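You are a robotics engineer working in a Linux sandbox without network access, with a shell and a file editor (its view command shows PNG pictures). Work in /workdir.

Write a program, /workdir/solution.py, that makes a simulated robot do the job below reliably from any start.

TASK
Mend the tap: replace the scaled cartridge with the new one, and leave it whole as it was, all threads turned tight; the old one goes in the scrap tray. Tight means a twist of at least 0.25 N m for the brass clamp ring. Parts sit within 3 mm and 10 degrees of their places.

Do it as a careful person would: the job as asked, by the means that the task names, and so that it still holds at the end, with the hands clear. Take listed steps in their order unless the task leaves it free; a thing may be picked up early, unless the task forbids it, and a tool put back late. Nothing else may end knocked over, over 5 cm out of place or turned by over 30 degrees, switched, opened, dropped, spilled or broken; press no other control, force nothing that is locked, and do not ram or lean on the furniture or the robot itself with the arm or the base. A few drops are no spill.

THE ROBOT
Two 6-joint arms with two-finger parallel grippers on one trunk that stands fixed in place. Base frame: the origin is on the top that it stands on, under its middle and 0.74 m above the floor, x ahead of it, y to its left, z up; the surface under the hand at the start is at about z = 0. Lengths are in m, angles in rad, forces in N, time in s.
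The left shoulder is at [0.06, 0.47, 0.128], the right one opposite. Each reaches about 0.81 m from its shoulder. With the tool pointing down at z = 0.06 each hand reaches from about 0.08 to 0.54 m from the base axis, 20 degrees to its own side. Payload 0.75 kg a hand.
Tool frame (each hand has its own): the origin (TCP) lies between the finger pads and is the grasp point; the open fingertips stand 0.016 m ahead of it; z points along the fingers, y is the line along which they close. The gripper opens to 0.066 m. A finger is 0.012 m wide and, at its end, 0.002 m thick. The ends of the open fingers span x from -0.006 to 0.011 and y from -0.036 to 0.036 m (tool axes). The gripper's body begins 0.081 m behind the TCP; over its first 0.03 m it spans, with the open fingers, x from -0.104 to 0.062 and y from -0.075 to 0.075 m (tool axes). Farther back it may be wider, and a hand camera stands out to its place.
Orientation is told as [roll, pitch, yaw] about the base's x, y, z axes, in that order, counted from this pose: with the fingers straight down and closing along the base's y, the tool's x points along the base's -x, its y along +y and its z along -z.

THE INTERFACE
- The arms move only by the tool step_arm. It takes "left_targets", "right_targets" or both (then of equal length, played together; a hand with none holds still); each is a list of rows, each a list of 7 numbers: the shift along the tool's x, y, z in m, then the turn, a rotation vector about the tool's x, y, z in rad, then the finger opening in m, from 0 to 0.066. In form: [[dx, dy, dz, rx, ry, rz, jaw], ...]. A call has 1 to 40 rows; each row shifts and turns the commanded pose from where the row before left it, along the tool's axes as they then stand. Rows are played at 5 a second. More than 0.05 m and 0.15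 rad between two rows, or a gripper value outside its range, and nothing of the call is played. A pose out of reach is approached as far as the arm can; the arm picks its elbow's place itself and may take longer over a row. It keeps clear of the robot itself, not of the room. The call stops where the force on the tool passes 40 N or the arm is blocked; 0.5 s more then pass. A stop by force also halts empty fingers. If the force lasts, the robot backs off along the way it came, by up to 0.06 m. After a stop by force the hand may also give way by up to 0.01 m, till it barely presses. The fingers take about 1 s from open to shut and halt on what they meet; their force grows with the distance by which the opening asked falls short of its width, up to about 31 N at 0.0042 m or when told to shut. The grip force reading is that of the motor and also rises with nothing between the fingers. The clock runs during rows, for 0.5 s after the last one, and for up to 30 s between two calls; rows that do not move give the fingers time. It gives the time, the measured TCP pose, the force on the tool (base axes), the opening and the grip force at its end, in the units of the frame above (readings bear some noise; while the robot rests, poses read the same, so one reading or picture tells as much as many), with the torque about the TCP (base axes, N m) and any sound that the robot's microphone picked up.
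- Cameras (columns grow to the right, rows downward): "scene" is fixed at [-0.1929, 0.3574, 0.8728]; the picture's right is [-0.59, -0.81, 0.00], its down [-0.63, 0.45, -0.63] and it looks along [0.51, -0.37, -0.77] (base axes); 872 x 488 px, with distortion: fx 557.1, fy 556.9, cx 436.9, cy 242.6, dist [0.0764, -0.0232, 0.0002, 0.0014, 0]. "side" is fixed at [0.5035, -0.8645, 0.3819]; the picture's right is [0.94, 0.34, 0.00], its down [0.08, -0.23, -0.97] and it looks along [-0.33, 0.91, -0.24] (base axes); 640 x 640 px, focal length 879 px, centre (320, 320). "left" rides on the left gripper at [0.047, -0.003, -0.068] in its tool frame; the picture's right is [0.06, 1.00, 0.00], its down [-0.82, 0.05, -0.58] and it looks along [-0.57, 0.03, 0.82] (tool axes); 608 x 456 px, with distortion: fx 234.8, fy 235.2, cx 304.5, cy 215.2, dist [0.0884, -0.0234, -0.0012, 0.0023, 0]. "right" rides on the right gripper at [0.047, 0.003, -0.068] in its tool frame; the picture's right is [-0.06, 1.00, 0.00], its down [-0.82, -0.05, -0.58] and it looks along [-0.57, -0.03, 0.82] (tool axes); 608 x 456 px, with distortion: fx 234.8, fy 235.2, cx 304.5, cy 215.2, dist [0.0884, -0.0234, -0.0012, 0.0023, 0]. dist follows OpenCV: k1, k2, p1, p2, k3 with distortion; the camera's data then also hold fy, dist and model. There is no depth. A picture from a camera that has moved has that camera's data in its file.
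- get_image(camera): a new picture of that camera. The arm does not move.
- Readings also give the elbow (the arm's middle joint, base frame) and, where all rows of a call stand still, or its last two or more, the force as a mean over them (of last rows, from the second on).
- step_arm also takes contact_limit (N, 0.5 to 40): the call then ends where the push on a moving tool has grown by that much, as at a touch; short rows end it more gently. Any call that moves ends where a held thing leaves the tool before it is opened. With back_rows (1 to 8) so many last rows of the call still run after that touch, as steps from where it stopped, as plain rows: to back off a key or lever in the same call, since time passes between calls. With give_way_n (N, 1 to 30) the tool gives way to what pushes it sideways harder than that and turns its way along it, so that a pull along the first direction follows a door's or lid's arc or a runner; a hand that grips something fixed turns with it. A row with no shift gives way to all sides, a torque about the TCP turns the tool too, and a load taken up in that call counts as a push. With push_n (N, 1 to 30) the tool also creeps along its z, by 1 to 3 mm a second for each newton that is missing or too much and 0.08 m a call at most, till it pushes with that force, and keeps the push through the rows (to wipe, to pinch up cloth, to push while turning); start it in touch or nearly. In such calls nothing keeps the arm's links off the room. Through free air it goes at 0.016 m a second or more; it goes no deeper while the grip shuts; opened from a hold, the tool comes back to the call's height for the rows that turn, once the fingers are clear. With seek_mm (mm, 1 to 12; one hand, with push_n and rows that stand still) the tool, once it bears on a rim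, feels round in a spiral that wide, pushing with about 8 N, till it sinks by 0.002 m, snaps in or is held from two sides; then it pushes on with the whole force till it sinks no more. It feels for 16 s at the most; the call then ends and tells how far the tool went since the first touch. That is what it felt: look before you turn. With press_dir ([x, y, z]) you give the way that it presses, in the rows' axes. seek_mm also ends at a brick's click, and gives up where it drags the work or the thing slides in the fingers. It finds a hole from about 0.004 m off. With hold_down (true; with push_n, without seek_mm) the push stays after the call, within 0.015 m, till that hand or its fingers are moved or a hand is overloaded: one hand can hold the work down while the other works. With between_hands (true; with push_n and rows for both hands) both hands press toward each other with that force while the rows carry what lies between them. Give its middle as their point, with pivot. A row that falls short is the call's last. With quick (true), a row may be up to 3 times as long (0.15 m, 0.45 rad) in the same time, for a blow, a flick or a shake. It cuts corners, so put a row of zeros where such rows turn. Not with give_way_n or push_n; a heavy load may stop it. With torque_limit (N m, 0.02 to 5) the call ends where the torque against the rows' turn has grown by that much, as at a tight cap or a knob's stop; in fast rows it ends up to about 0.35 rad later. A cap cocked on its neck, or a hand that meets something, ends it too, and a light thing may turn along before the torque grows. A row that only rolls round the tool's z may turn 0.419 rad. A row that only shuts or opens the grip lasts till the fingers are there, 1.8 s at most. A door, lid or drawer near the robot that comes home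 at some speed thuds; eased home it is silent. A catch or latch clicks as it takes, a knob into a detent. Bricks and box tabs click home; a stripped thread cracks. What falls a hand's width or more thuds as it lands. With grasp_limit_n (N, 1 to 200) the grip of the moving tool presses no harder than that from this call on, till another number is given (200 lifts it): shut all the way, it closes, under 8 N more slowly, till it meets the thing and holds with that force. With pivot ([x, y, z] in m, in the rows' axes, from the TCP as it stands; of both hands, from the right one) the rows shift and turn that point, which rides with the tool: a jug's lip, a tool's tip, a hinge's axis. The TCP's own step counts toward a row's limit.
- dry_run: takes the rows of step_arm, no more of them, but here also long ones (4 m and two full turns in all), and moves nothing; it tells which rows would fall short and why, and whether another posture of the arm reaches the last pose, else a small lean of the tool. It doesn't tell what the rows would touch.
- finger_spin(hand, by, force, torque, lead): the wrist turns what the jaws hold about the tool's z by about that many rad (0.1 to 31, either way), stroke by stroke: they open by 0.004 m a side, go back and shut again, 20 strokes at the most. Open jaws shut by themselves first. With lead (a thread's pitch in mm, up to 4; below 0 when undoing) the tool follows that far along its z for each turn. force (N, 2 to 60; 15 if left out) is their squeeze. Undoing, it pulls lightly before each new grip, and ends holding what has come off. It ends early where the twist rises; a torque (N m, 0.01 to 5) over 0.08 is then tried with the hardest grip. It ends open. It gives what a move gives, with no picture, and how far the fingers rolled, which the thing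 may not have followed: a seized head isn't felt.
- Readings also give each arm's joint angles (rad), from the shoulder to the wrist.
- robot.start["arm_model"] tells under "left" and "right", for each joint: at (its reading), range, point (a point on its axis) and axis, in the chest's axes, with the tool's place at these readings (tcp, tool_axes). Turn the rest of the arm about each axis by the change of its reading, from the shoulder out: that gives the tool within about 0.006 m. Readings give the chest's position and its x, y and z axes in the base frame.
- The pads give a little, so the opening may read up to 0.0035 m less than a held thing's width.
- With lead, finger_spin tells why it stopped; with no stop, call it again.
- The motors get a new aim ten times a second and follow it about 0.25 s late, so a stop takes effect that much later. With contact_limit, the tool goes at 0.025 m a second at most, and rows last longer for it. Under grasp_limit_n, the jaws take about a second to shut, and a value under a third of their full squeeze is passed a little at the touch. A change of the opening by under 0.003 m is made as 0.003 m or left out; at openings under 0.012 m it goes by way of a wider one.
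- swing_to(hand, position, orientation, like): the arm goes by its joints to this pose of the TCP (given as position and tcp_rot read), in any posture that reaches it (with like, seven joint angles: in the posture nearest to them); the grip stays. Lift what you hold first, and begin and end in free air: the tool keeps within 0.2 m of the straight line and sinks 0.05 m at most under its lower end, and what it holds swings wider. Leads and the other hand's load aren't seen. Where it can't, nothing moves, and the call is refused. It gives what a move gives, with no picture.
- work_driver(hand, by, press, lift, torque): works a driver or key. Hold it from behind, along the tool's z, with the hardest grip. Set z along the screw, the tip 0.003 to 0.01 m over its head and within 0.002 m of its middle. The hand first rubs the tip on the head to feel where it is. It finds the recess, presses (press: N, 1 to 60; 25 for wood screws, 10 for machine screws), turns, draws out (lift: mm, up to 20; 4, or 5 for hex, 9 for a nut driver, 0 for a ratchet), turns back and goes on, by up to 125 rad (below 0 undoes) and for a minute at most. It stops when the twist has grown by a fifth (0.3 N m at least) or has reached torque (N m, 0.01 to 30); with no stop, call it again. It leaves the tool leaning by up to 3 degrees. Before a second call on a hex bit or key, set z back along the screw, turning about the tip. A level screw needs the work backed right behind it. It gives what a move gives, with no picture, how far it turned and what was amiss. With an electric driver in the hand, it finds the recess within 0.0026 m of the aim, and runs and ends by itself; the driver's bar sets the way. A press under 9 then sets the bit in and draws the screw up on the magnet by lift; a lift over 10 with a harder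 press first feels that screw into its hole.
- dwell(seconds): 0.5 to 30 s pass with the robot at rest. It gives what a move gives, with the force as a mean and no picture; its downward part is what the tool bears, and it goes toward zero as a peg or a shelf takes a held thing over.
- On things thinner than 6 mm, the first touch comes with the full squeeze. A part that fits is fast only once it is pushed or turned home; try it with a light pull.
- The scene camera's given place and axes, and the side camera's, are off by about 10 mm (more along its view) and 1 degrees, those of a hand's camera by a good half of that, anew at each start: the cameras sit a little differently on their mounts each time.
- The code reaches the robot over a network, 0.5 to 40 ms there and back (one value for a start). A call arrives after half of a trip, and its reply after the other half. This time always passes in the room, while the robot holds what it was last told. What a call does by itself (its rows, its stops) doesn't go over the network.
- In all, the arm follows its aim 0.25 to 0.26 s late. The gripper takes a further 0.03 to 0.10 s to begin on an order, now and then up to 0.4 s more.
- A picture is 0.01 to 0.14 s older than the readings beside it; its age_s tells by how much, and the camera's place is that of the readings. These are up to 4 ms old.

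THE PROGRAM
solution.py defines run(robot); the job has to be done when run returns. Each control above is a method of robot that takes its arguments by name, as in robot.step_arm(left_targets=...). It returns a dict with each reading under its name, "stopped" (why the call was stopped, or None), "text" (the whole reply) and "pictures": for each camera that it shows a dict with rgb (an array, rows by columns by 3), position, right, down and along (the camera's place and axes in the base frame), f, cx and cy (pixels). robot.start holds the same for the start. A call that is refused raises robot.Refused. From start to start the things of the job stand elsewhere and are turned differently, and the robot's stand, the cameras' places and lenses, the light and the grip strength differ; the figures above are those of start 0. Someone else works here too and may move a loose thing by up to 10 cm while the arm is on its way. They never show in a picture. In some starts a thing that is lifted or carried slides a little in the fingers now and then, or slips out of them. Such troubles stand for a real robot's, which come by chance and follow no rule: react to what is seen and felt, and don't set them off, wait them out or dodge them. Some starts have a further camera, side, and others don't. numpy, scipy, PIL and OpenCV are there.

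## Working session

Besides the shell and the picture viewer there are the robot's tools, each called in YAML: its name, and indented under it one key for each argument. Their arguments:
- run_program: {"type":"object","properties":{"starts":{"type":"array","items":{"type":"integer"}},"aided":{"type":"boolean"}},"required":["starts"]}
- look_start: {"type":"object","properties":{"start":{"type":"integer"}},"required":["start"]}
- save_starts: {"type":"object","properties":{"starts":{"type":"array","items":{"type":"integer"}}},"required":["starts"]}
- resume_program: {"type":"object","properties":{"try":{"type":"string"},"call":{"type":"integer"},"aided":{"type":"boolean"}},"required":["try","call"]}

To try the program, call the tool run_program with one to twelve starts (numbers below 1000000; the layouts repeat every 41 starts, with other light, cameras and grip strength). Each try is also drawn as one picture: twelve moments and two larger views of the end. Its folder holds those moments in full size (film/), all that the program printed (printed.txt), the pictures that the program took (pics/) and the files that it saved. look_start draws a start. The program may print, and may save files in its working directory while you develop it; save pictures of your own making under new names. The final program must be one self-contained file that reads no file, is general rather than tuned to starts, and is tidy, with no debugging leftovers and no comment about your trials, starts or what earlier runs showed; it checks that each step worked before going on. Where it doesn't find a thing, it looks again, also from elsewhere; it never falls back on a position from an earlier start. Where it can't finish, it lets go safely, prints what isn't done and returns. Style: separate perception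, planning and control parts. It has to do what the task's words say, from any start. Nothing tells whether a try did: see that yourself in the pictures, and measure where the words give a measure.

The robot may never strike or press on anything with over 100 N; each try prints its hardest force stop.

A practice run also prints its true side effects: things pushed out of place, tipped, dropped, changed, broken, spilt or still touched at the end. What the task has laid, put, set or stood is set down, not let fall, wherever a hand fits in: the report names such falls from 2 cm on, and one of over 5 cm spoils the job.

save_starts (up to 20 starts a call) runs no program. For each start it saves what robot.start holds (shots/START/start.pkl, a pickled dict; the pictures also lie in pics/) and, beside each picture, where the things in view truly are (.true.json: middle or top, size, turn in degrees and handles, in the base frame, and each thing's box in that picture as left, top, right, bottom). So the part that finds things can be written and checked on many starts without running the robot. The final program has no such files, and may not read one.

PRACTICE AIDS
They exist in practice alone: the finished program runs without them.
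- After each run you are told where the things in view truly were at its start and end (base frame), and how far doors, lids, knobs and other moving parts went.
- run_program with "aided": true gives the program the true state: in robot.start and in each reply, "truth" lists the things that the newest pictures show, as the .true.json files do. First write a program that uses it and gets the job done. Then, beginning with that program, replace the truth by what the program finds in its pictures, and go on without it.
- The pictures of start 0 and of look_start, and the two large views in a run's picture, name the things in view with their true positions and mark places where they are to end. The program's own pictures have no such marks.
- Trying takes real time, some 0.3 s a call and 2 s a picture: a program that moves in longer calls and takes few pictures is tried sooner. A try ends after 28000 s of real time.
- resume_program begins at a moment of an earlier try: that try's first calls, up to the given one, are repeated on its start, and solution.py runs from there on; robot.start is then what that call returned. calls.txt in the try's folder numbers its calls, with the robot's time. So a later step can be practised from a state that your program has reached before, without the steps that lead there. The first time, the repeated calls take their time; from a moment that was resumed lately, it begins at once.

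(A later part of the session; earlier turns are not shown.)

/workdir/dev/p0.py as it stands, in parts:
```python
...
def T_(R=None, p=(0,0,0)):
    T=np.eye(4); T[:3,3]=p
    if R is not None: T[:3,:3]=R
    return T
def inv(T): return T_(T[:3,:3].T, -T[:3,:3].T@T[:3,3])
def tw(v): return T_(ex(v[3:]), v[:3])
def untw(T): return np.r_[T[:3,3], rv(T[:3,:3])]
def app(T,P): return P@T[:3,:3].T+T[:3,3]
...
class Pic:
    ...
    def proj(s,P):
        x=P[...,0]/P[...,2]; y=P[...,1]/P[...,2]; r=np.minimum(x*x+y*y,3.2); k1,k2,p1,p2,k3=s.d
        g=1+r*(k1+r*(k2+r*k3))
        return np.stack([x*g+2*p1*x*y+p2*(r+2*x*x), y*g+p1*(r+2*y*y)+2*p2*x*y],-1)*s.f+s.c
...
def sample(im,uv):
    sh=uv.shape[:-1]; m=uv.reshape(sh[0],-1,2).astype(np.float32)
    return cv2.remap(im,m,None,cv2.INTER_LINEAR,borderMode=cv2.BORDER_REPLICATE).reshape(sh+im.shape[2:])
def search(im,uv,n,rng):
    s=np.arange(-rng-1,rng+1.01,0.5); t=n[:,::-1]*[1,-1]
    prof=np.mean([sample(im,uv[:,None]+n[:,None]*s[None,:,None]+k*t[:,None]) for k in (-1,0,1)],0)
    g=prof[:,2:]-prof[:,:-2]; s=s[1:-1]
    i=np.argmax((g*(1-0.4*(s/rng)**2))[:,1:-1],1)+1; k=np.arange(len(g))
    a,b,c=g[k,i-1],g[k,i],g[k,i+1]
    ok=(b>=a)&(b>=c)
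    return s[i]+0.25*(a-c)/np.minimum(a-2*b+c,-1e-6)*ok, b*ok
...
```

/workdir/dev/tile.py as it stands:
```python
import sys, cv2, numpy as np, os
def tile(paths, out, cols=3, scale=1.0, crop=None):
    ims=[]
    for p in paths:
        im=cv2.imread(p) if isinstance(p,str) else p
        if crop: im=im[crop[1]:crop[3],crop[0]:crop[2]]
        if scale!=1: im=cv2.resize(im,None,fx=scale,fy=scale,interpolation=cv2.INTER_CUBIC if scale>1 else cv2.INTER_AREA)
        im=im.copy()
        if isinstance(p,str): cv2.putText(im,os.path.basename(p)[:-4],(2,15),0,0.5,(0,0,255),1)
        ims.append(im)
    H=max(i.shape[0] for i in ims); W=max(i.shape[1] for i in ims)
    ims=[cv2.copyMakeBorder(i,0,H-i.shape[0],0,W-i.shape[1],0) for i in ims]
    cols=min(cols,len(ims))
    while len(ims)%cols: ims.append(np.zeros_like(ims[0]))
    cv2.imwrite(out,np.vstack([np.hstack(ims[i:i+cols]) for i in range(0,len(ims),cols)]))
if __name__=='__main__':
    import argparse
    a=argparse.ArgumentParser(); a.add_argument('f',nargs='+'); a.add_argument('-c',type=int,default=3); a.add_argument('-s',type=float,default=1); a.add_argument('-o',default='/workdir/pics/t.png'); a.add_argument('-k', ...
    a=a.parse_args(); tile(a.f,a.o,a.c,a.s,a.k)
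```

View /workdir/pics/t.png

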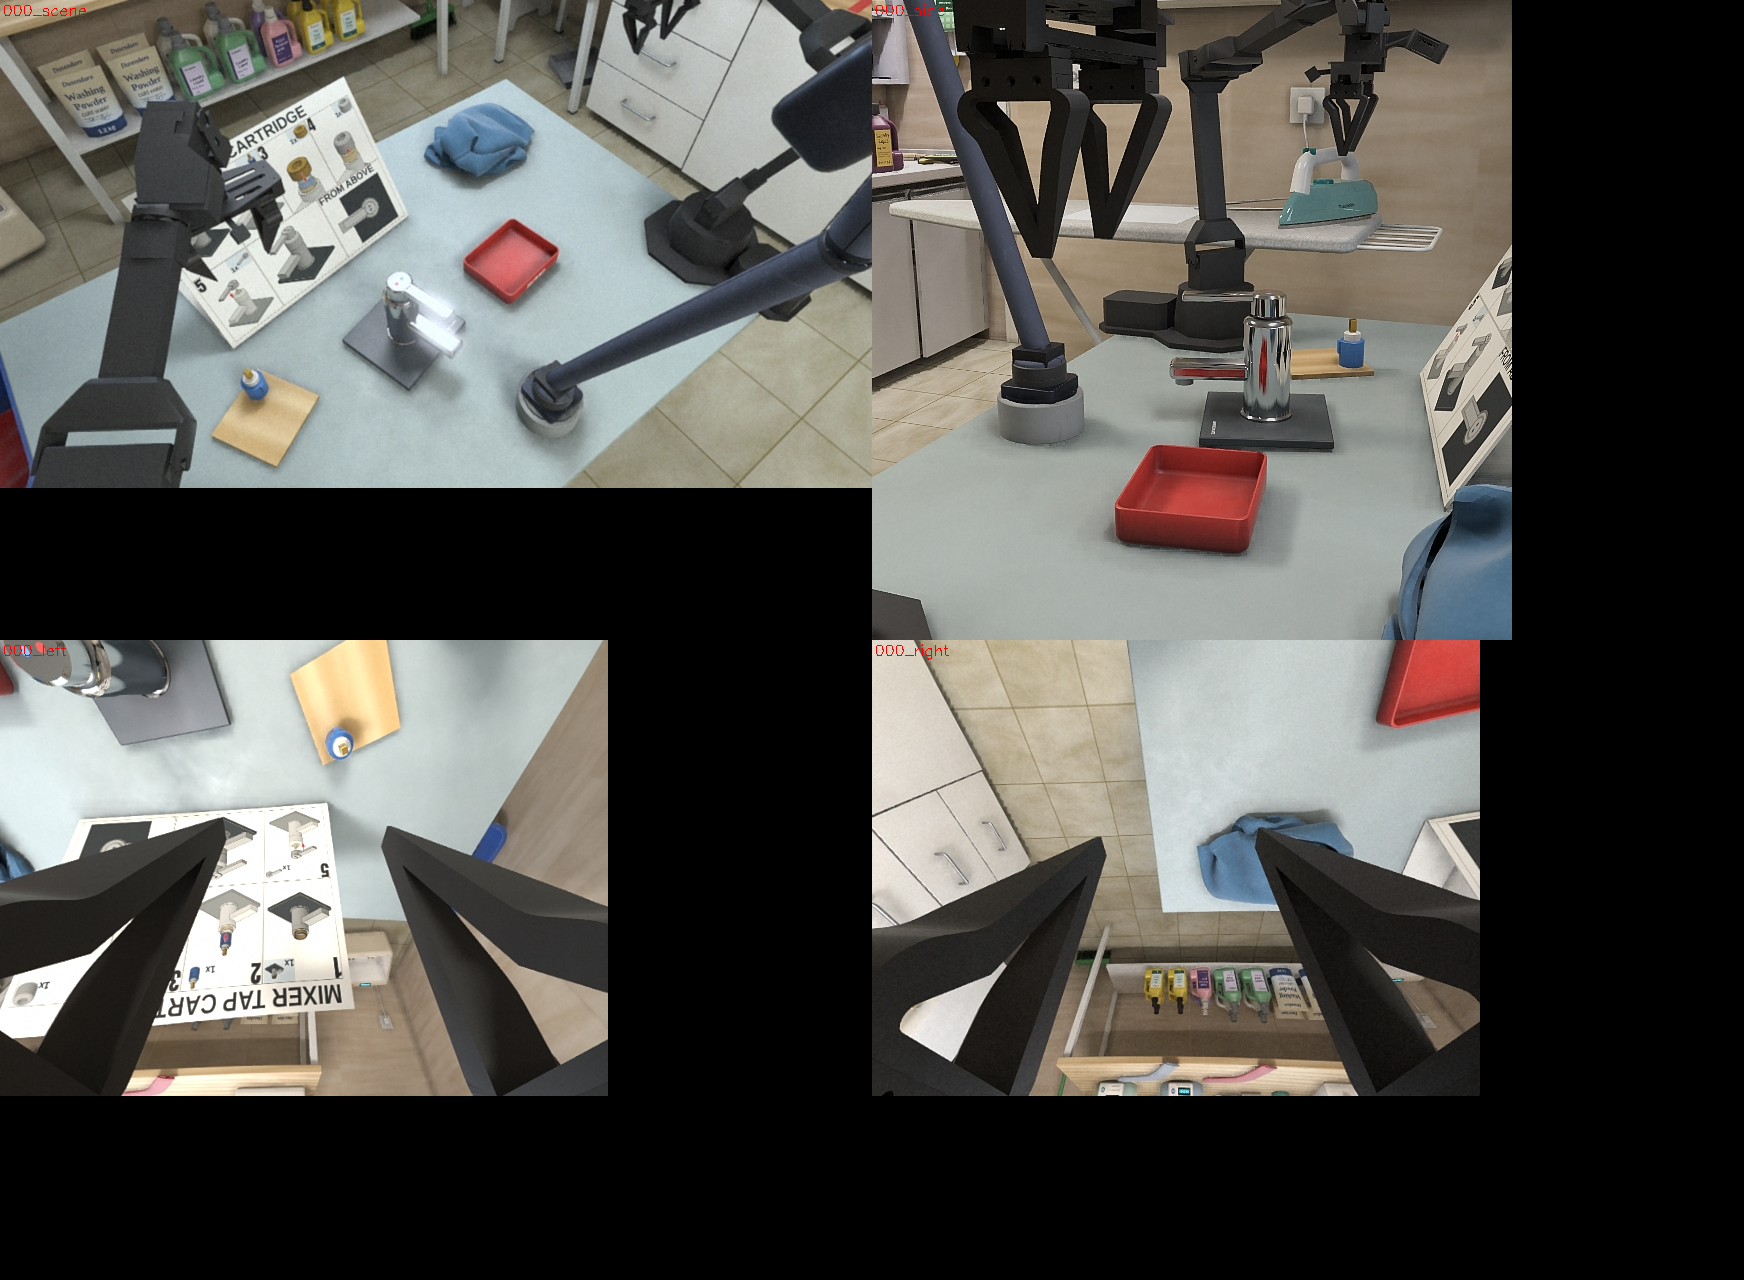

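```bash
cd /workdir; python dev/tile.py runs/010_start0/pics/*_left.png runs/009_start0/pics/{138,170,177,193,203}_left.png -c 4 -s 0.8; cat runs/010_start0/printed.txt | cut -c1-260 | tail -40; cat dev/e6.py
```

```text
down           t=165.7 p=[0.1632 0.3371 0.038 ] rpy=[-0.57 -0.4  17.82] dp=[ 3.2 -2.9 28. ] dr=[-0.42 -0.56 -0.18] F=[-1.0, -1.4, 6.8] M=[0.21, 0.29, 0.08] w=0.0485 g=30.6 stop=None
    {'name': 'scaled cartridge', 'centre': [0.252, 0.109, 0.119], 'size': [0.038, 0.035, 0.068], 'yaw': -71.0, 'tilt': 3, 'foot_top_z': [0.084, 0.154]}
    {'name': 'spare basin tap', 'centre': [0.234, 0.103, 0.055], 'size': [0.16, 0.19, 0.11], 'yaw': -72.0, 'tilt': 0, 'foot_top_z': [0.0, 0.11]}
    {'name': 'brass clamp ring', 'centre': [0.167, 0.338, 0.012], 'size': [0.051, 0.051, 0.024], 'yaw': 2.0, 'tilt': 0, 'foot_top_z': [0.0, 0.024]}
at             t=179.5 p=[0.2519 0.109  0.1282] rpy=[-0.11  0.   17.93] dp=[ 1.  -2.7 29.9] dr=[-0.29 -0.52 -0.69] F=[-0.2, -1.5, 4.7] M=[0.36, 0.09, -0.09] w=0.0655 g=0.0 stop=None
grip           t=181.1 p=[0.2523 0.1082 0.128 ] rpy=[-0.4  -0.11 18.28] dp=[ 1.4 -3.5 29.7] dr=[-0.53 -0.72 -0.34] F=[-1.7, 0.5, 1.9] M=[-0.18, -0.18, -0.05] w=0.0374 g=31.0 stop=None
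pull           t=182.0 p=[0.2524 0.1082 0.128 ] rpy=[-0.17  0.   18.33] dp=[ 1.5 -3.5 24.7] dr=[-0.34 -0.53 -0.29] F=[-3.4, 6.8, -8.2] M=[-0.61, -0.29, 0.0] w=0.0374 g=30.9 stop=None
pull           t=183.0 p=[0.2526 0.1096 0.1285] rpy=[ 0.23  0.   18.39] dp=[ 1.7 -2.1 20.2] dr=[ 0.04 -0.41 -0.23] F=[-2.8, 5.7, -12.9] M=[-0.62, -0.32, 0.06] w=0.0374 g=31.0 stop=None
pull           t=183.9 p=[0.2528 0.1102 0.1321] rpy=[ 0.8   0.   18.39] dp=[ 1.9 -1.5 18.8] dr=[ 0.58 -0.23 -0.23] F=[-3.8, 7.5, -13.9] M=[-0.48, -0.36, -0.03] w=0.0374 g=30.6 stop=None
pull           t=184.8 p=[0.2527 0.1101 0.1357] rpy=[ 1.09  0.11 18.39] dp=[ 1.8 -1.6 17.4] dr=[ 0.82 -0.03 -0.23] F=[-3.4, 6.4, -14.2] M=[-0.51, -0.41, 0.03] w=0.0374 g=31.0 stop=None
pull           t=185.8 p=[0.2524 0.1101 0.1394] rpy=[ 1.32  0.11 18.39] dp=[ 1.5 -1.6 16.1] dr=[ 1.03  0.05 -0.24] F=[-1.7, 3.8, -12.5] M=[-0.51, -0.33, -0.01] w=0.0374 g=30.8 stop=None
pull           t=186.7 p=[0.2527 0.1101 0.1425] rpy=[ 1.49  0.17 18.39] dp=[ 1.8 -1.6 14.2] dr=[ 1.18  0.16 -0.24] F=[-2.0, 3.9, -15.4] M=[-0.52, -0.38, 0.0] w=0.0374 g=30.9 stop=None
pull           t=187.7 p=[0.2525 0.1099 0.1461] rpy=[ 1.72  0.17 18.39] dp=[ 1.6 -1.8 12.8] dr=[ 1.39  0.23 -0.24] F=[-1.3, 3.5, -14.5] M=[-0.55, -0.36, 0.01] w=0.0374 g=31.0 stop=None
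pull           t=188.6 p=[0.2528 0.1098 0.1498] rpy=[ 1.89  0.29 18.39] dp=[ 1.9 -1.9 11.5] dr=[ 1.52  0.39 -0.24] F=[0.1, 1.3, -13.6] M=[-0.54, -0.39, 0.01] w=0.0374 g=31.0 stop=None
pull           t=189.5 p=[0.2523 0.1104 0.1549] rpy=[ 2.29  0.29 18.39] dp=[ 1.4 -1.3 11.6] dr=[ 1.9   0.52 -0.24] F=[0.6, -0.2, -8.0] M=[-0.27, -0.21, 0.01] w=0.0374 g=30.8 stop=None
pull           t=190.5 p=[0.2524 0.1101 0.1608] rpy=[ 2.41  0.4  18.39] dp=[ 1.5 -1.6 12.5] dr=[ 1.97  0.66 -0.25] F=[0.2, 0.2, -8.2] M=[-0.27, -0.2, 0.05] w=0.0374 g=31.1 stop=None
pull           t=191.4 p=[0.2522 0.1103 0.1644] rpy=[ 2.41  0.4  18.39] dp=[ 1.3 -1.4 11.1] dr=[ 1.97  0.66 -0.25] F=[0.4, -1.0, -8.8] M=[-0.26, -0.2, 0.02] w=0.0374 g=31.3 stop=None
pull           t=192.4 p=[0.2522 0.1103 0.1698] rpy=[ 2.41  0.4  18.39] dp=[ 1.3 -1.4 11.5] dr=[ 1.97  0.66 -0.25] F=[0.8, -0.6, -8.3] M=[-0.26, -0.25, 0.04] w=0.0374 g=31.4 stop=None
    {'name': 'scaled cartridge', 'centre': [0.252, 0.112, 0.161], 'size': [0.038, 0.035, 0.068], 'yaw': -71.0, 'tilt': 1, 'foot_top_z': [0.126, 0.195]}
    {'name': 'spare basin tap', 'centre': [0.234, 0.105, 0.055], 'size': [0.16, 0.19, 0.11], 'yaw': -71.0, 'tilt': 0, 'foot_top_z': [0.0, 0.11]}
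def run(robot):
    x = X(robot)
    h = 'left'
    x.jaw[h] = 0.0
    x.cmd[h] = (x.cmd[h][0] - np.array([0.0054, -0.0016, -0.0016]), ex(-np.radians([0.24, -0.92, -0.39])) @ x.cmd[h][1])
    Z = np.array([0, 0, 1.])
    x.rel(h, [0.005, 0, 0.08], step=0.005); x.pic(h)
    x.roll(h, np.radians(-80))
    R = Rz(np.radians(18)) @ R0
    P = np.array([0.16, 0.34, 0])
    x.go(h, P + 0.21 * Z, R)
    x.go(h, P + 0.04 * Z)
    x.go(h, P + 0.010 * Z, step=0.004); x.show(h, 'down')
    x.go(h, jaw=0.066, still=2); x.pic(h)
    x.go(h, P + 0.1 * Z); x.pic(h)
    x.go(h, P + 0.21 * Z)
    x.pic('side'); x.tshow('scaled cartridge', 'spare basin tap', 'brass clamp ring')
    c = np.array(x.truth['scaled cartridge']['centre']); c[2] = 0
    x.settle(h, c + 0.18 * Z, R); x.pic(h); x.pic('side')
    x.settle(h, c + 0.128 * Z, R); x.show(h, 'at'); x.pic(h)
    x.go(h, jaw=0.0, still=2); x.show(h, 'grip'); x.pic(h)
    for i in range(12):
        x.rel(h, 0.005 * Z, step=0.003); x.show(h, 'pull')
    x.pic(h); x.pic('side'); x.tshow('scaled cartridge', 'spare basin tap')
    x.save()
```

View /workdir/pics/t.png

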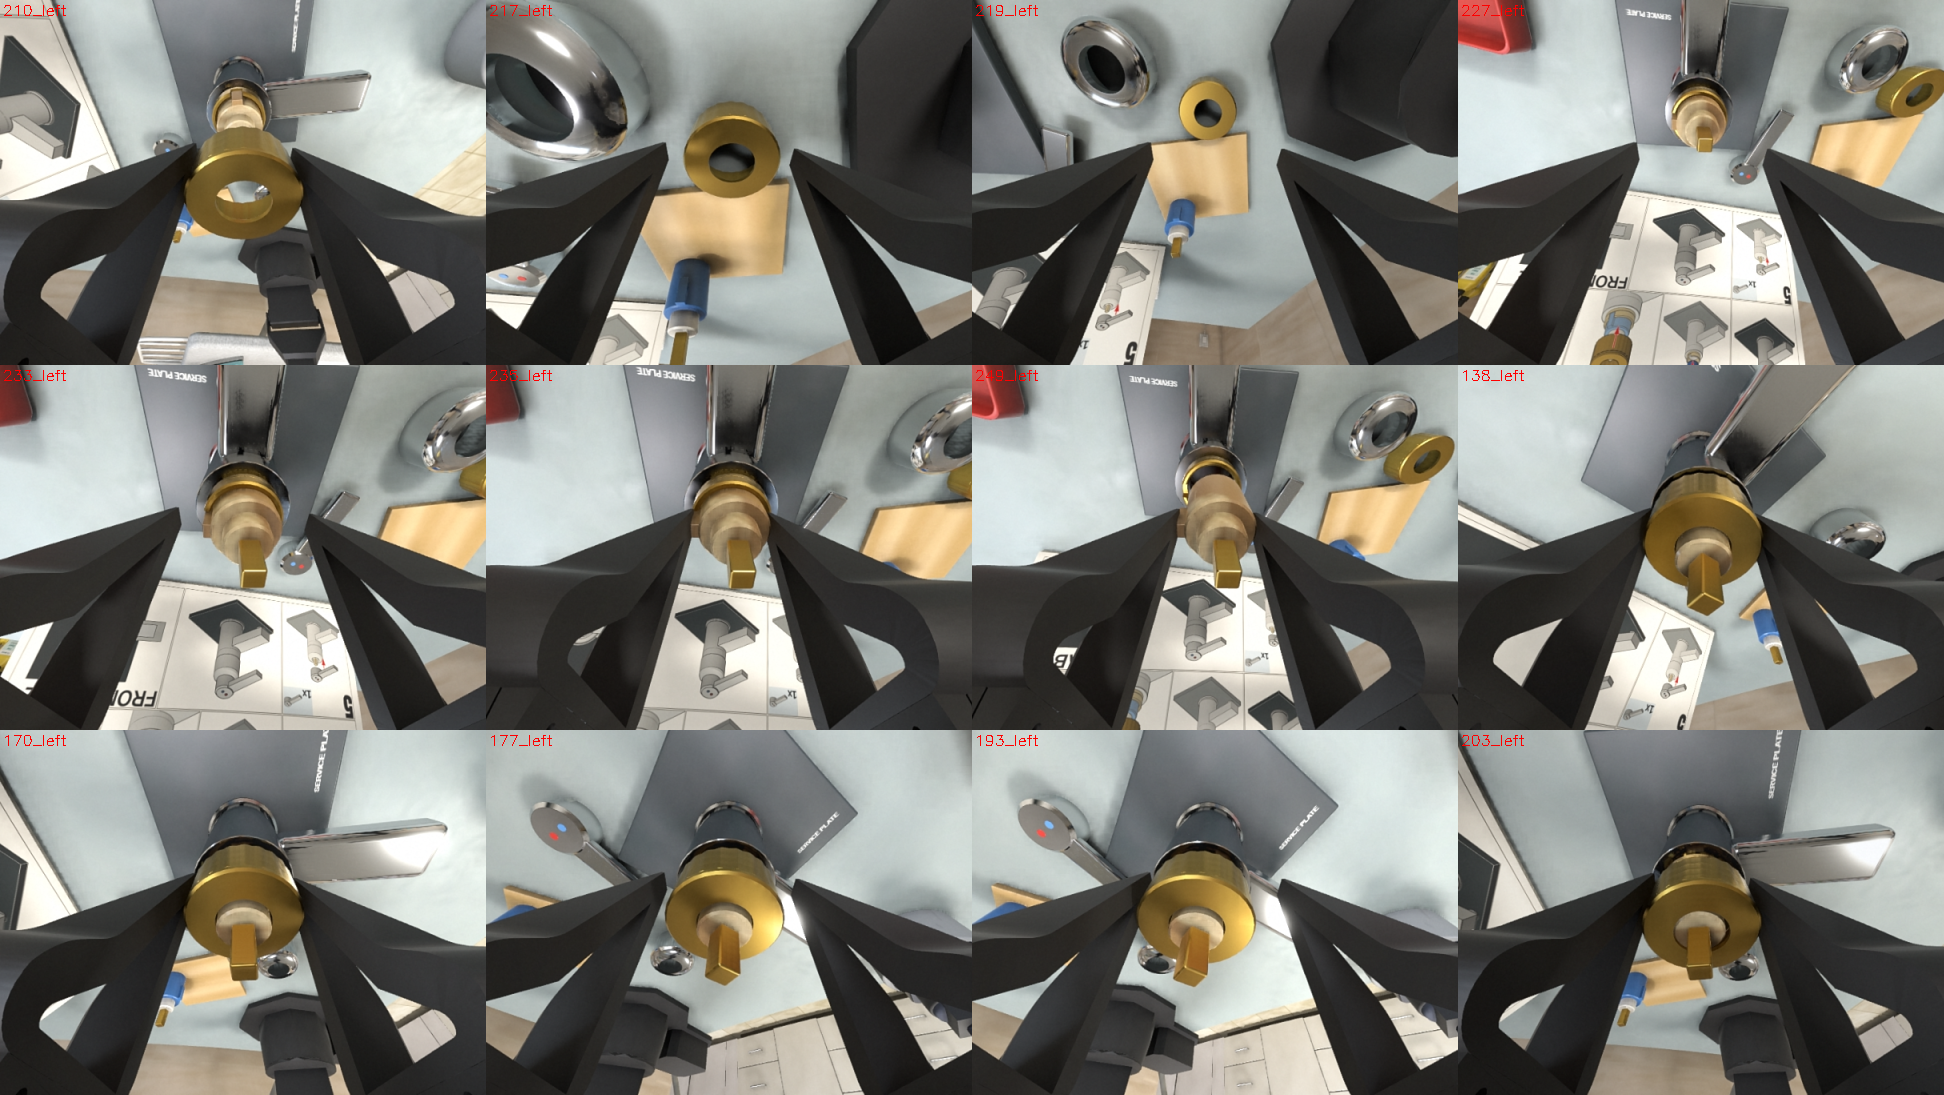

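```bash
cd /workdir; cat > dev/a2.py <<'E'
import sys; sys.path.insert(0,'/workdir/dev')
from p0 import *
from tile import tile
import os
os.makedirs('/workdir/cal',exist_ok=True)
for s in (1,8,14,37):
    L=pickle.load(open(f'/workdir/runs/011_start{s}/log.pkl','rb'))
    k=0
    for name,a,r,cmd in L:
        if name!='get_image': continue
        cv2.imwrite(f'/workdir/cal/{s}_{k:02d}.png',r['pictures'][a['camera']]['rgb'][...,::-1]); k+=1
    print(s,k)
C=pickle.load(open('/workdir/dev/calib.pkl','rb'))
for s in C: print(s,[ (i,e['h'][0],e['w']) for i,e in enumerate(C[s]['rec']) if e['w']<0.06])
E
python dev/a2.py; python dev/tile.py cal/8_0{0,1,2,3}.png -c 2 -s 1.6
```

```text
1 70
8 70
14 70
37 70
1 [(1, 'l', 0.045), (2, 'l', 0.0251), (3, 'l', 0.0), (36, 'r', 0.045), (37, 'r', 0.0251), (38, 'r', 0.0)]
8 [(1, 'l', 0.0451), (2, 'l', 0.0252), (3, 'l', 0.0), (36, 'r', 0.0451), (37, 'r', 0.0252), (38, 'r', 0.0)]
14 [(1, 'l', 0.045), (2, 'l', 0.025), (3, 'l', 0.0), (36, 'r', 0.045), (37, 'r', 0.025), (38, 'r', 0.0)]
37 [(1, 'l', 0.0451), (2, 'l', 0.025), (3, 'l', 0.0), (36, 'r', 0.0451), (37, 'r', 0.025), (38, 'r', 0.0)]
```

View /workdir/pics/t.png

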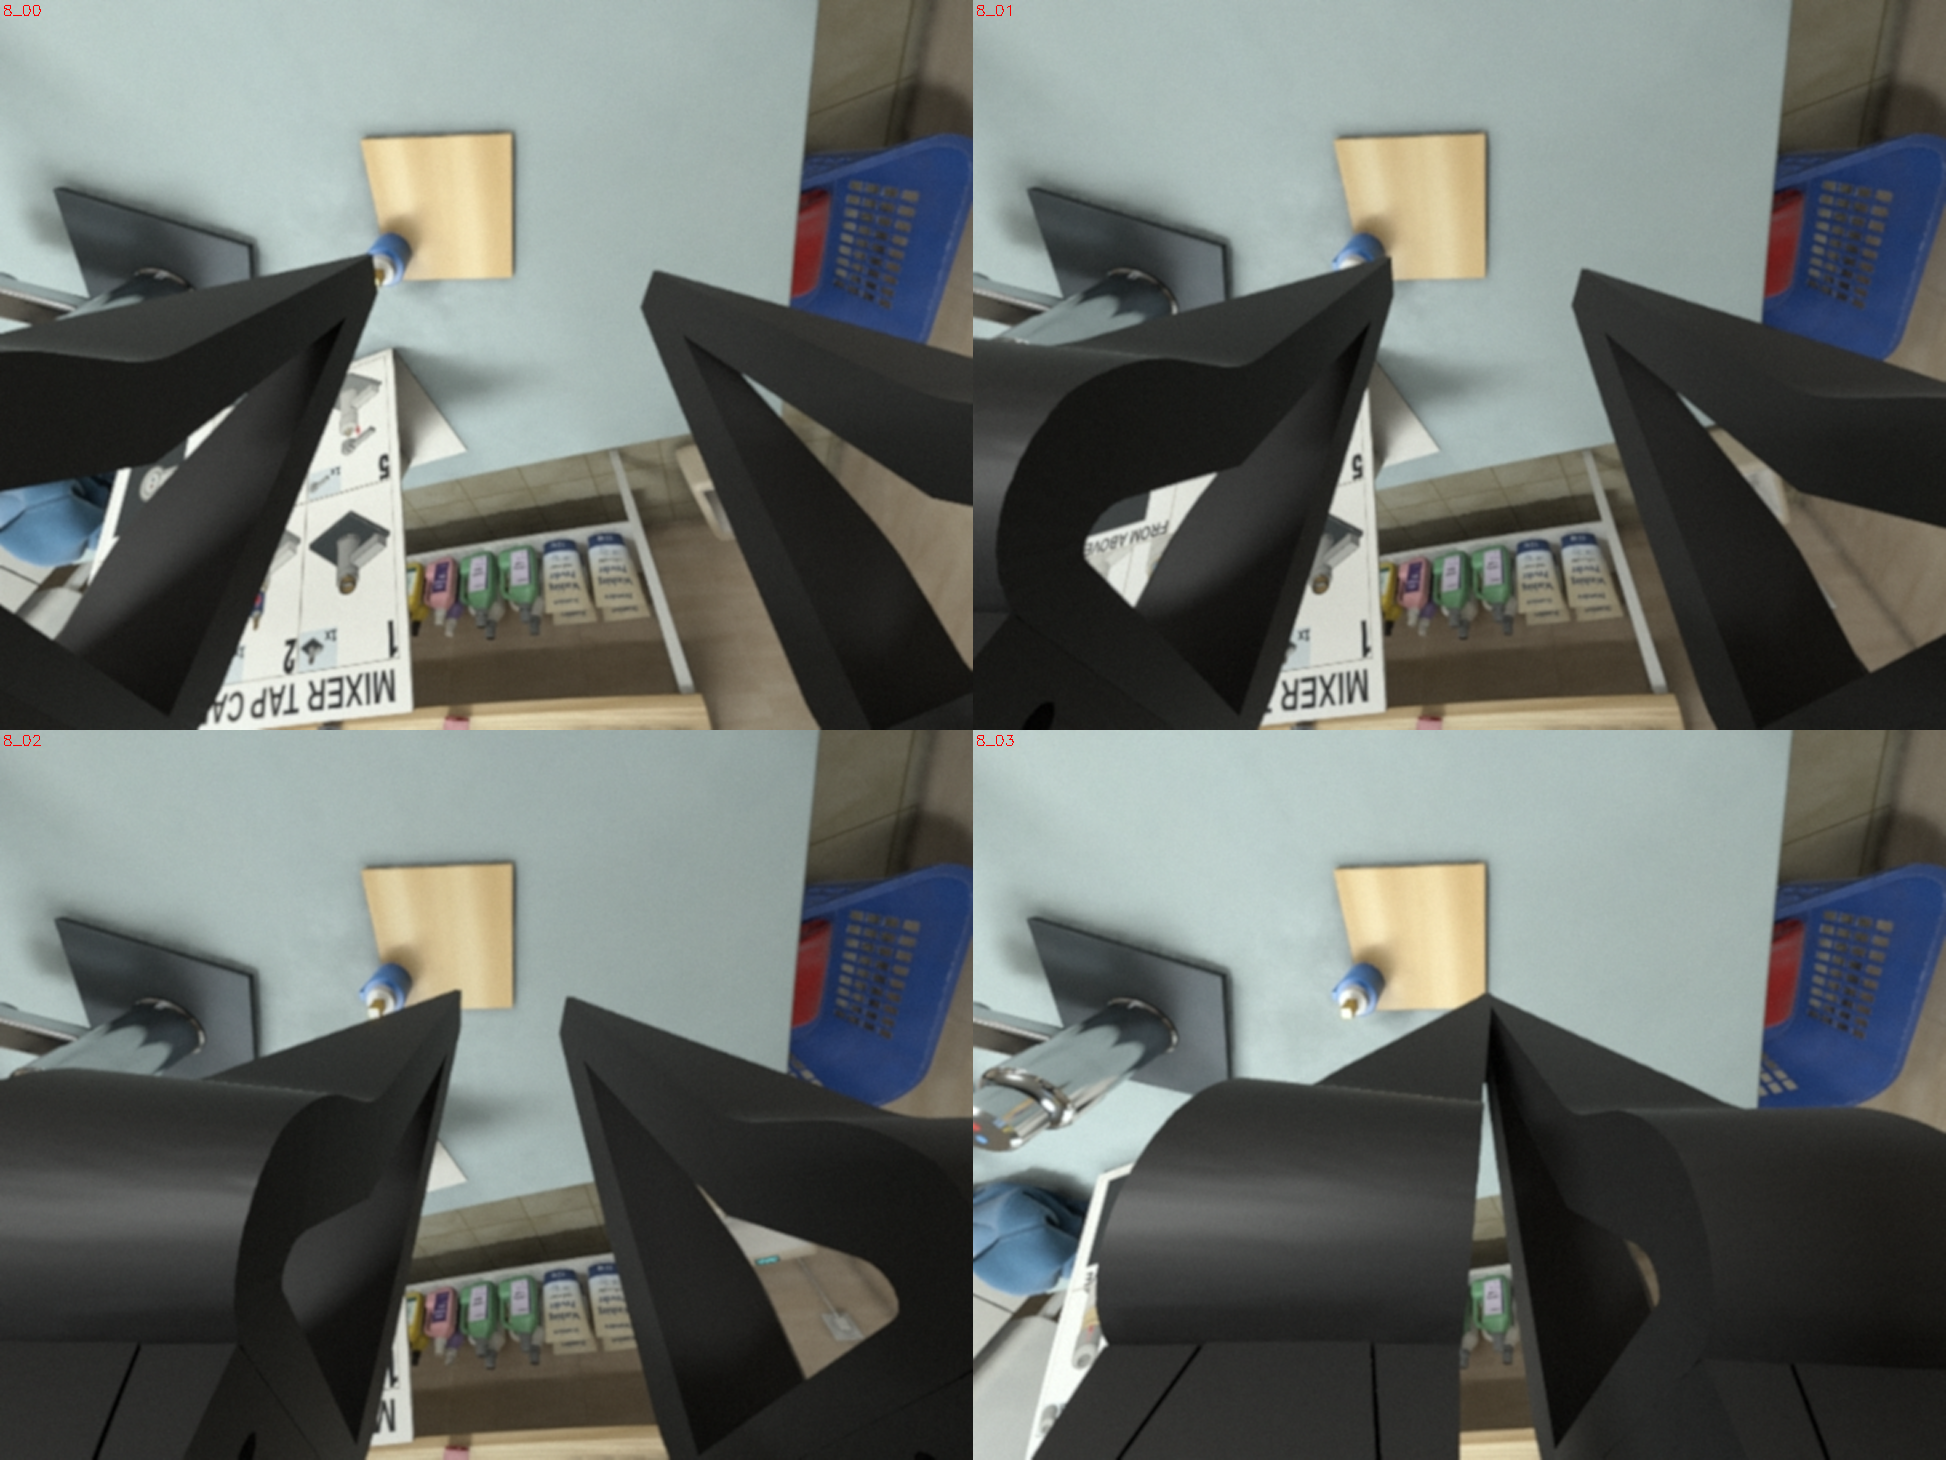

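```bash
cd /workdir; cat > dev/a3.py <<'E'
import sys; sys.path.insert(0,'/workdir/dev')
from p0 import *
from tile import tile
from scipy.optimize import least_squares
C=pickle.load(open('/workdir/dev/calib.pkl','rb'))
def load(s,i):
    return Pic(dict(C[s]['rec'][i]['pic'],rgb=cv2.imread(f'/workdir/cal/{s}_{i:02d}.png')[...,::-1]))
NOM={h:T_(Rot.from_euler('xyz',[-35,0,a],degrees=True).as_matrix(),[0.047,y,-0.068]) for h,a,y in (('left',86.5,-0.003),('right',93.5,0.003))}
if __name__=='__main__':
  for s in C:
    for i in (0,35):
        e=C[s]['rec'][i]; M=inv(e['Tr'])@e['Tc']; print(s,e['h'],(untw(inv(NOM[e['h']])@M)*1000).round(1))
  # finger model: B, C tip corners; directions of outer and inner edges
  def model(g,w,sg):
    B=g[0:3];Cc=g[3:6];A=np.r_[g[6:8],-0.02];D=np.r_[g[8:10],-0.05]
    P=[];Tn=[]
    for a,b,t in ((B,A,np.linspace(0.08,1,16)),(B,Cc,np.linspace(0.25,0.75,5)),(Cc,D,np.linspace(0.05,1,20))):
        P.append(a+(b-a)*t[:,None]); Tn.append(np.tile((b-a)/np.linalg.norm(b-a),(len(t),1)))
    P=np.vstack(P);Tn=np.vstack(Tn); Tn[:16]*=-1
    P[:,1]+=w/2; P[:,1]*=sg; Tn[:,1]*=sg
    return P,Tn*sg
  # initial guess from hand-picked lines in start 8 left
  pts={0:dict(l=[(372,255),(377,293),(0,335),(200,728)],r=[(655,270),(642,308),(972,360),(822,728)]),
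       1:dict(l=[(1391-973,257),(1392-973,296),(1030-973,340),(1260-973,728)],r=[(1582-973,268),(1572-973,305),(1945-973,383),(1718-973,728)]),
       2:dict(l=[(460,260),(461,298),(215,345),(365,728)],r=[(567,266),(560,303),(920,389),(668,728)])}
  pic=load(8,0)
  def line(a,b,p): n=(b-a)[::-1]*[1,-1]; return (p-a)@n/np.linalg.norm(n)
  def r0(x):
    g=x[:10]; T=inv(NOM['left']@tw(x[10:])); out=[]
    for i,d in pts.items():
        w=C[8]['rec'][i]['w']
        for k,sg in (('l',-1),('r',1)):
            o=np.array(d[k])/1.6; Q=np.array([g[0:3],g[3:6],np.r_[g[6:8],-0.02],np.r_[g[8:10],-0.05]]); Q[:,1]=(Q[:,1]+w/2)*sg
            u=pic.proj(app(T,Q)); out+=[*(u[0]-o[0]),*(u[1]-o[1]),line(u[0],u[2],o[2]),line(u[1],u[3],o[3])]
    return np.r_[out,x[10:13]/0.005,x[13:]/0.01,(g[0]+g[3])/1e-4,(g[2]-0.016)/1e-4]
  x=least_squares(r0,np.r_[0.006,0,0.016,-0.006,0,0.016,0.012,0.02,-0.012,0,np.zeros(6)],x_scale=1e-3).x
  print((x*1000).round(1),abs(r0(x)).max())
  g=x[:10]; keys=[(s,i0) for s in C for i0 in (0,35)]; m={k:np.zeros(6) for k in keys}
  pics={(s,i0+j):load(s,i0+j) for s,i0 in keys for j in range(3)}
  def edges(pic,T,g,w):
    P,Tn=map(np.vstack,zip(model(g,w,-1),model(g,w,1)))
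    uv=pic.proj(app(T,P)); t=pic.proj(app(T,P+1e-4*Tn))-uv; n=t[:,::-1]*[1,-1]; n/=np.linalg.norm(n,axis=1)[:,None]
    return uv,-n
  for k in keys:   # coarse search in translation
    s,i0=k; h=C[s]['rec'][i0]['h']; best=(-1,)
    for dx in np.arange(-12,12.1,1):
      for dy in np.arange(-12,12.1,1):
        for dz in np.arange(-12,12.1,3):
            v=np.array([dx,dy,dz,0,0,0])*1e-3; pic=pics[(s,i0)]
            uv,n=edges(pic,inv(NOM[h]@tw(v)),g,0.066)
            sc=np.clip(sample(pic.gray,(uv+4*n)[None])-sample(pic.gray,(uv-4*n)[None]),-30,30).sum()
            if sc>best[0]: best=(sc,v)
    m[k]=best[1]; print(k,best)
  for rng in (10,6,3,2.5):
    obs={}
    for (s,i),pic in pics.items():
        k=(s,0 if i<35 else 35); e=C[s]['rec'][i]
        uv,n=edges(pic,inv(NOM[e['h']]@tw(m[k])),g,e['w']); off,st=search(pic.gray,uv,n,rng)
        ok=(st>10)&(uv[:,0]>5)&(uv[:,0]<602)&(uv[:,1]<450)
        obs[(s,i)]=(ok,uv+n*off[:,None],n)
    def res(x):
        out=[]
        for (s,i),(ok,tg,n) in obs.items():
            j=keys.index((s,0 if i<35 else 35)); e=C[s]['rec'][i]
            uv,_=edges(pics[(s,i)],inv(NOM[e['h']]@tw(x[10+6*j:16+6*j])),x[:10],e['w'])
            out.append(((uv-tg)*n).sum(1)[ok])
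        return np.r_[np.concatenate(out),(x[10:].reshape(-1,6)/([0.02]*3+[0.05]*3)).ravel()]
    sol=least_squares(res,np.r_[g,np.concatenate([m[k] for k in keys])],x_scale=1e-3,loss='soft_l1',f_scale=0.3,max_nfev=20)
    g=sol.x[:10]; m={k:sol.x[10+6*j:16+6*j] for j,k in enumerate(keys)}
    print(rng,np.median(abs(sol.fun)),np.percentile(abs(sol.fun),90),(g*1000).round(2))
  for k in keys: print(k,(m[k][:3]*1000).round(1),np.degrees(m[k][3:]).round(2))
  pickle.dump((g,m),open('/workdir/dev/finger.pkl','wb'))
  ims=[]
  for key in [(1,0),(8,36),(14,2),(37,35)]:
    im=pics[key].rgb[...,::-1].copy(); ok,tg,n=obs[key]
    for u in tg[ok]: cv2.circle(im,tuple(u.round().astype(int)),1,(0,255,0),-1)
    ims.append(im)
  tile(ims,'/workdir/pics/t.png',2)
E
python dev/a3.py
```

```text
1 left [ 0.   0.8  0.4 -1.3 -0.8 -0.4]
1 right [-0.6 -0.7 -0.5  0.2  2.6 -0.8]
8 left [ 0.9  0.6  0.7 -1.1 -1.   1.6]
8 right [-1.1 -0.5 -0.1 -0.5 -1.  -0.9]
14 left [ 0.6  0.8  0.4 -2.  -0.4 -1.2]
14 right [-0.5 -0.5 -0.3 -2.9  0.2 -1.9]
37 left [-1.   0.4  0.3 -0.6 -0.1  1.5]
37 right [ 0.2 -0.5 -0.3 -1.4  1.8  0.7]
[  4.8  -0.1  16.   -4.8  -0.2  15.4  10.9  20.1 -28.5   6.6  -6.    5.2   4.4  -2.5   1.7  -1.7] 5.708040782200005
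(1, 0) (np.float32(2329.5376), array([0.002, 0.009, 0.003, 0.   , 0.   , 0.   ]))
(1, 35) (np.float32(2172.5454), array([0.01 , 0.001, 0.006, 0.   , 0.   , 0.   ]))
(8, 0) (np.float32(2331.433), array([-0.006,  0.007,  0.   ,  0.   ,  0.   ,  0.   ]))
(8, 35) (np.float32(2181.0476), array([0.005, 0.001, 0.009, 0.   , 0.   , 0.   ]))
(14, 0) (np.float32(2271.7007), array([0.008, 0.007, 0.003, 0.   , 0.   , 0.   ]))
(14, 35) (np.float32(2304.2783), array([-0.004,  0.001,  0.   ,  0.   ,  0.   ,  0.   ]))
(37, 0) (np.float32(2194.1523), array([0.001, 0.003, 0.003, 0.   , 0.   , 0.   ]))
(37, 35) (np.float32(2143.2366), array([ 0.005,  0.005, -0.003,  0.   ,  0.   ,  0.   ]))
10 0.12161511640830236 0.3467194026759143 [ 10.25   0.17  18.71   0.33  -0.18  17.63  17.42  18.67 -24.81   6.84]
6 0.11735003775740559 0.32976385582120943 [ 10.56   0.14  17.55   0.6   -0.19  16.55  17.36  18.18 -24.36   6.74]
3 0.10181648540706367 0.302090191747028 [ 10.55   0.15  16.63   0.63  -0.19  15.53  17.21  17.71 -23.94   6.62]
2.5 0.10006182196640767 0.29497618785813806 [ 10.55   0.16  15.78   0.69  -0.21  14.62  17.07  17.31 -23.66   6.55]
(1, 0) [1.5 4.2 0.6] [0.13 0.53 0.34]
(1, 35) [ 8.9 -2.9  2.2] [-0.1   0.01 -0.16]
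(8, 0) [-5.8  1.3 -0. ] [-0.18  0.29 -0.07]
(8, 35) [ 4.6 -3.   7.1] [ 0.18 -0.25 -0.05]
(14, 0) [8.3 3.2 1.7] [ 0.75  0.02 -0.37]
(14, 35) [-4.4 -2.6 -3.9] [-0.    0.04 -0.12]
(37, 0) [ 0.8 -1.7  1.6] [-0.23  0.18 -0.4 ]
(37, 35) [ 5.6 -1.  -5.1] [-0.4  -0.27  0.69]
```

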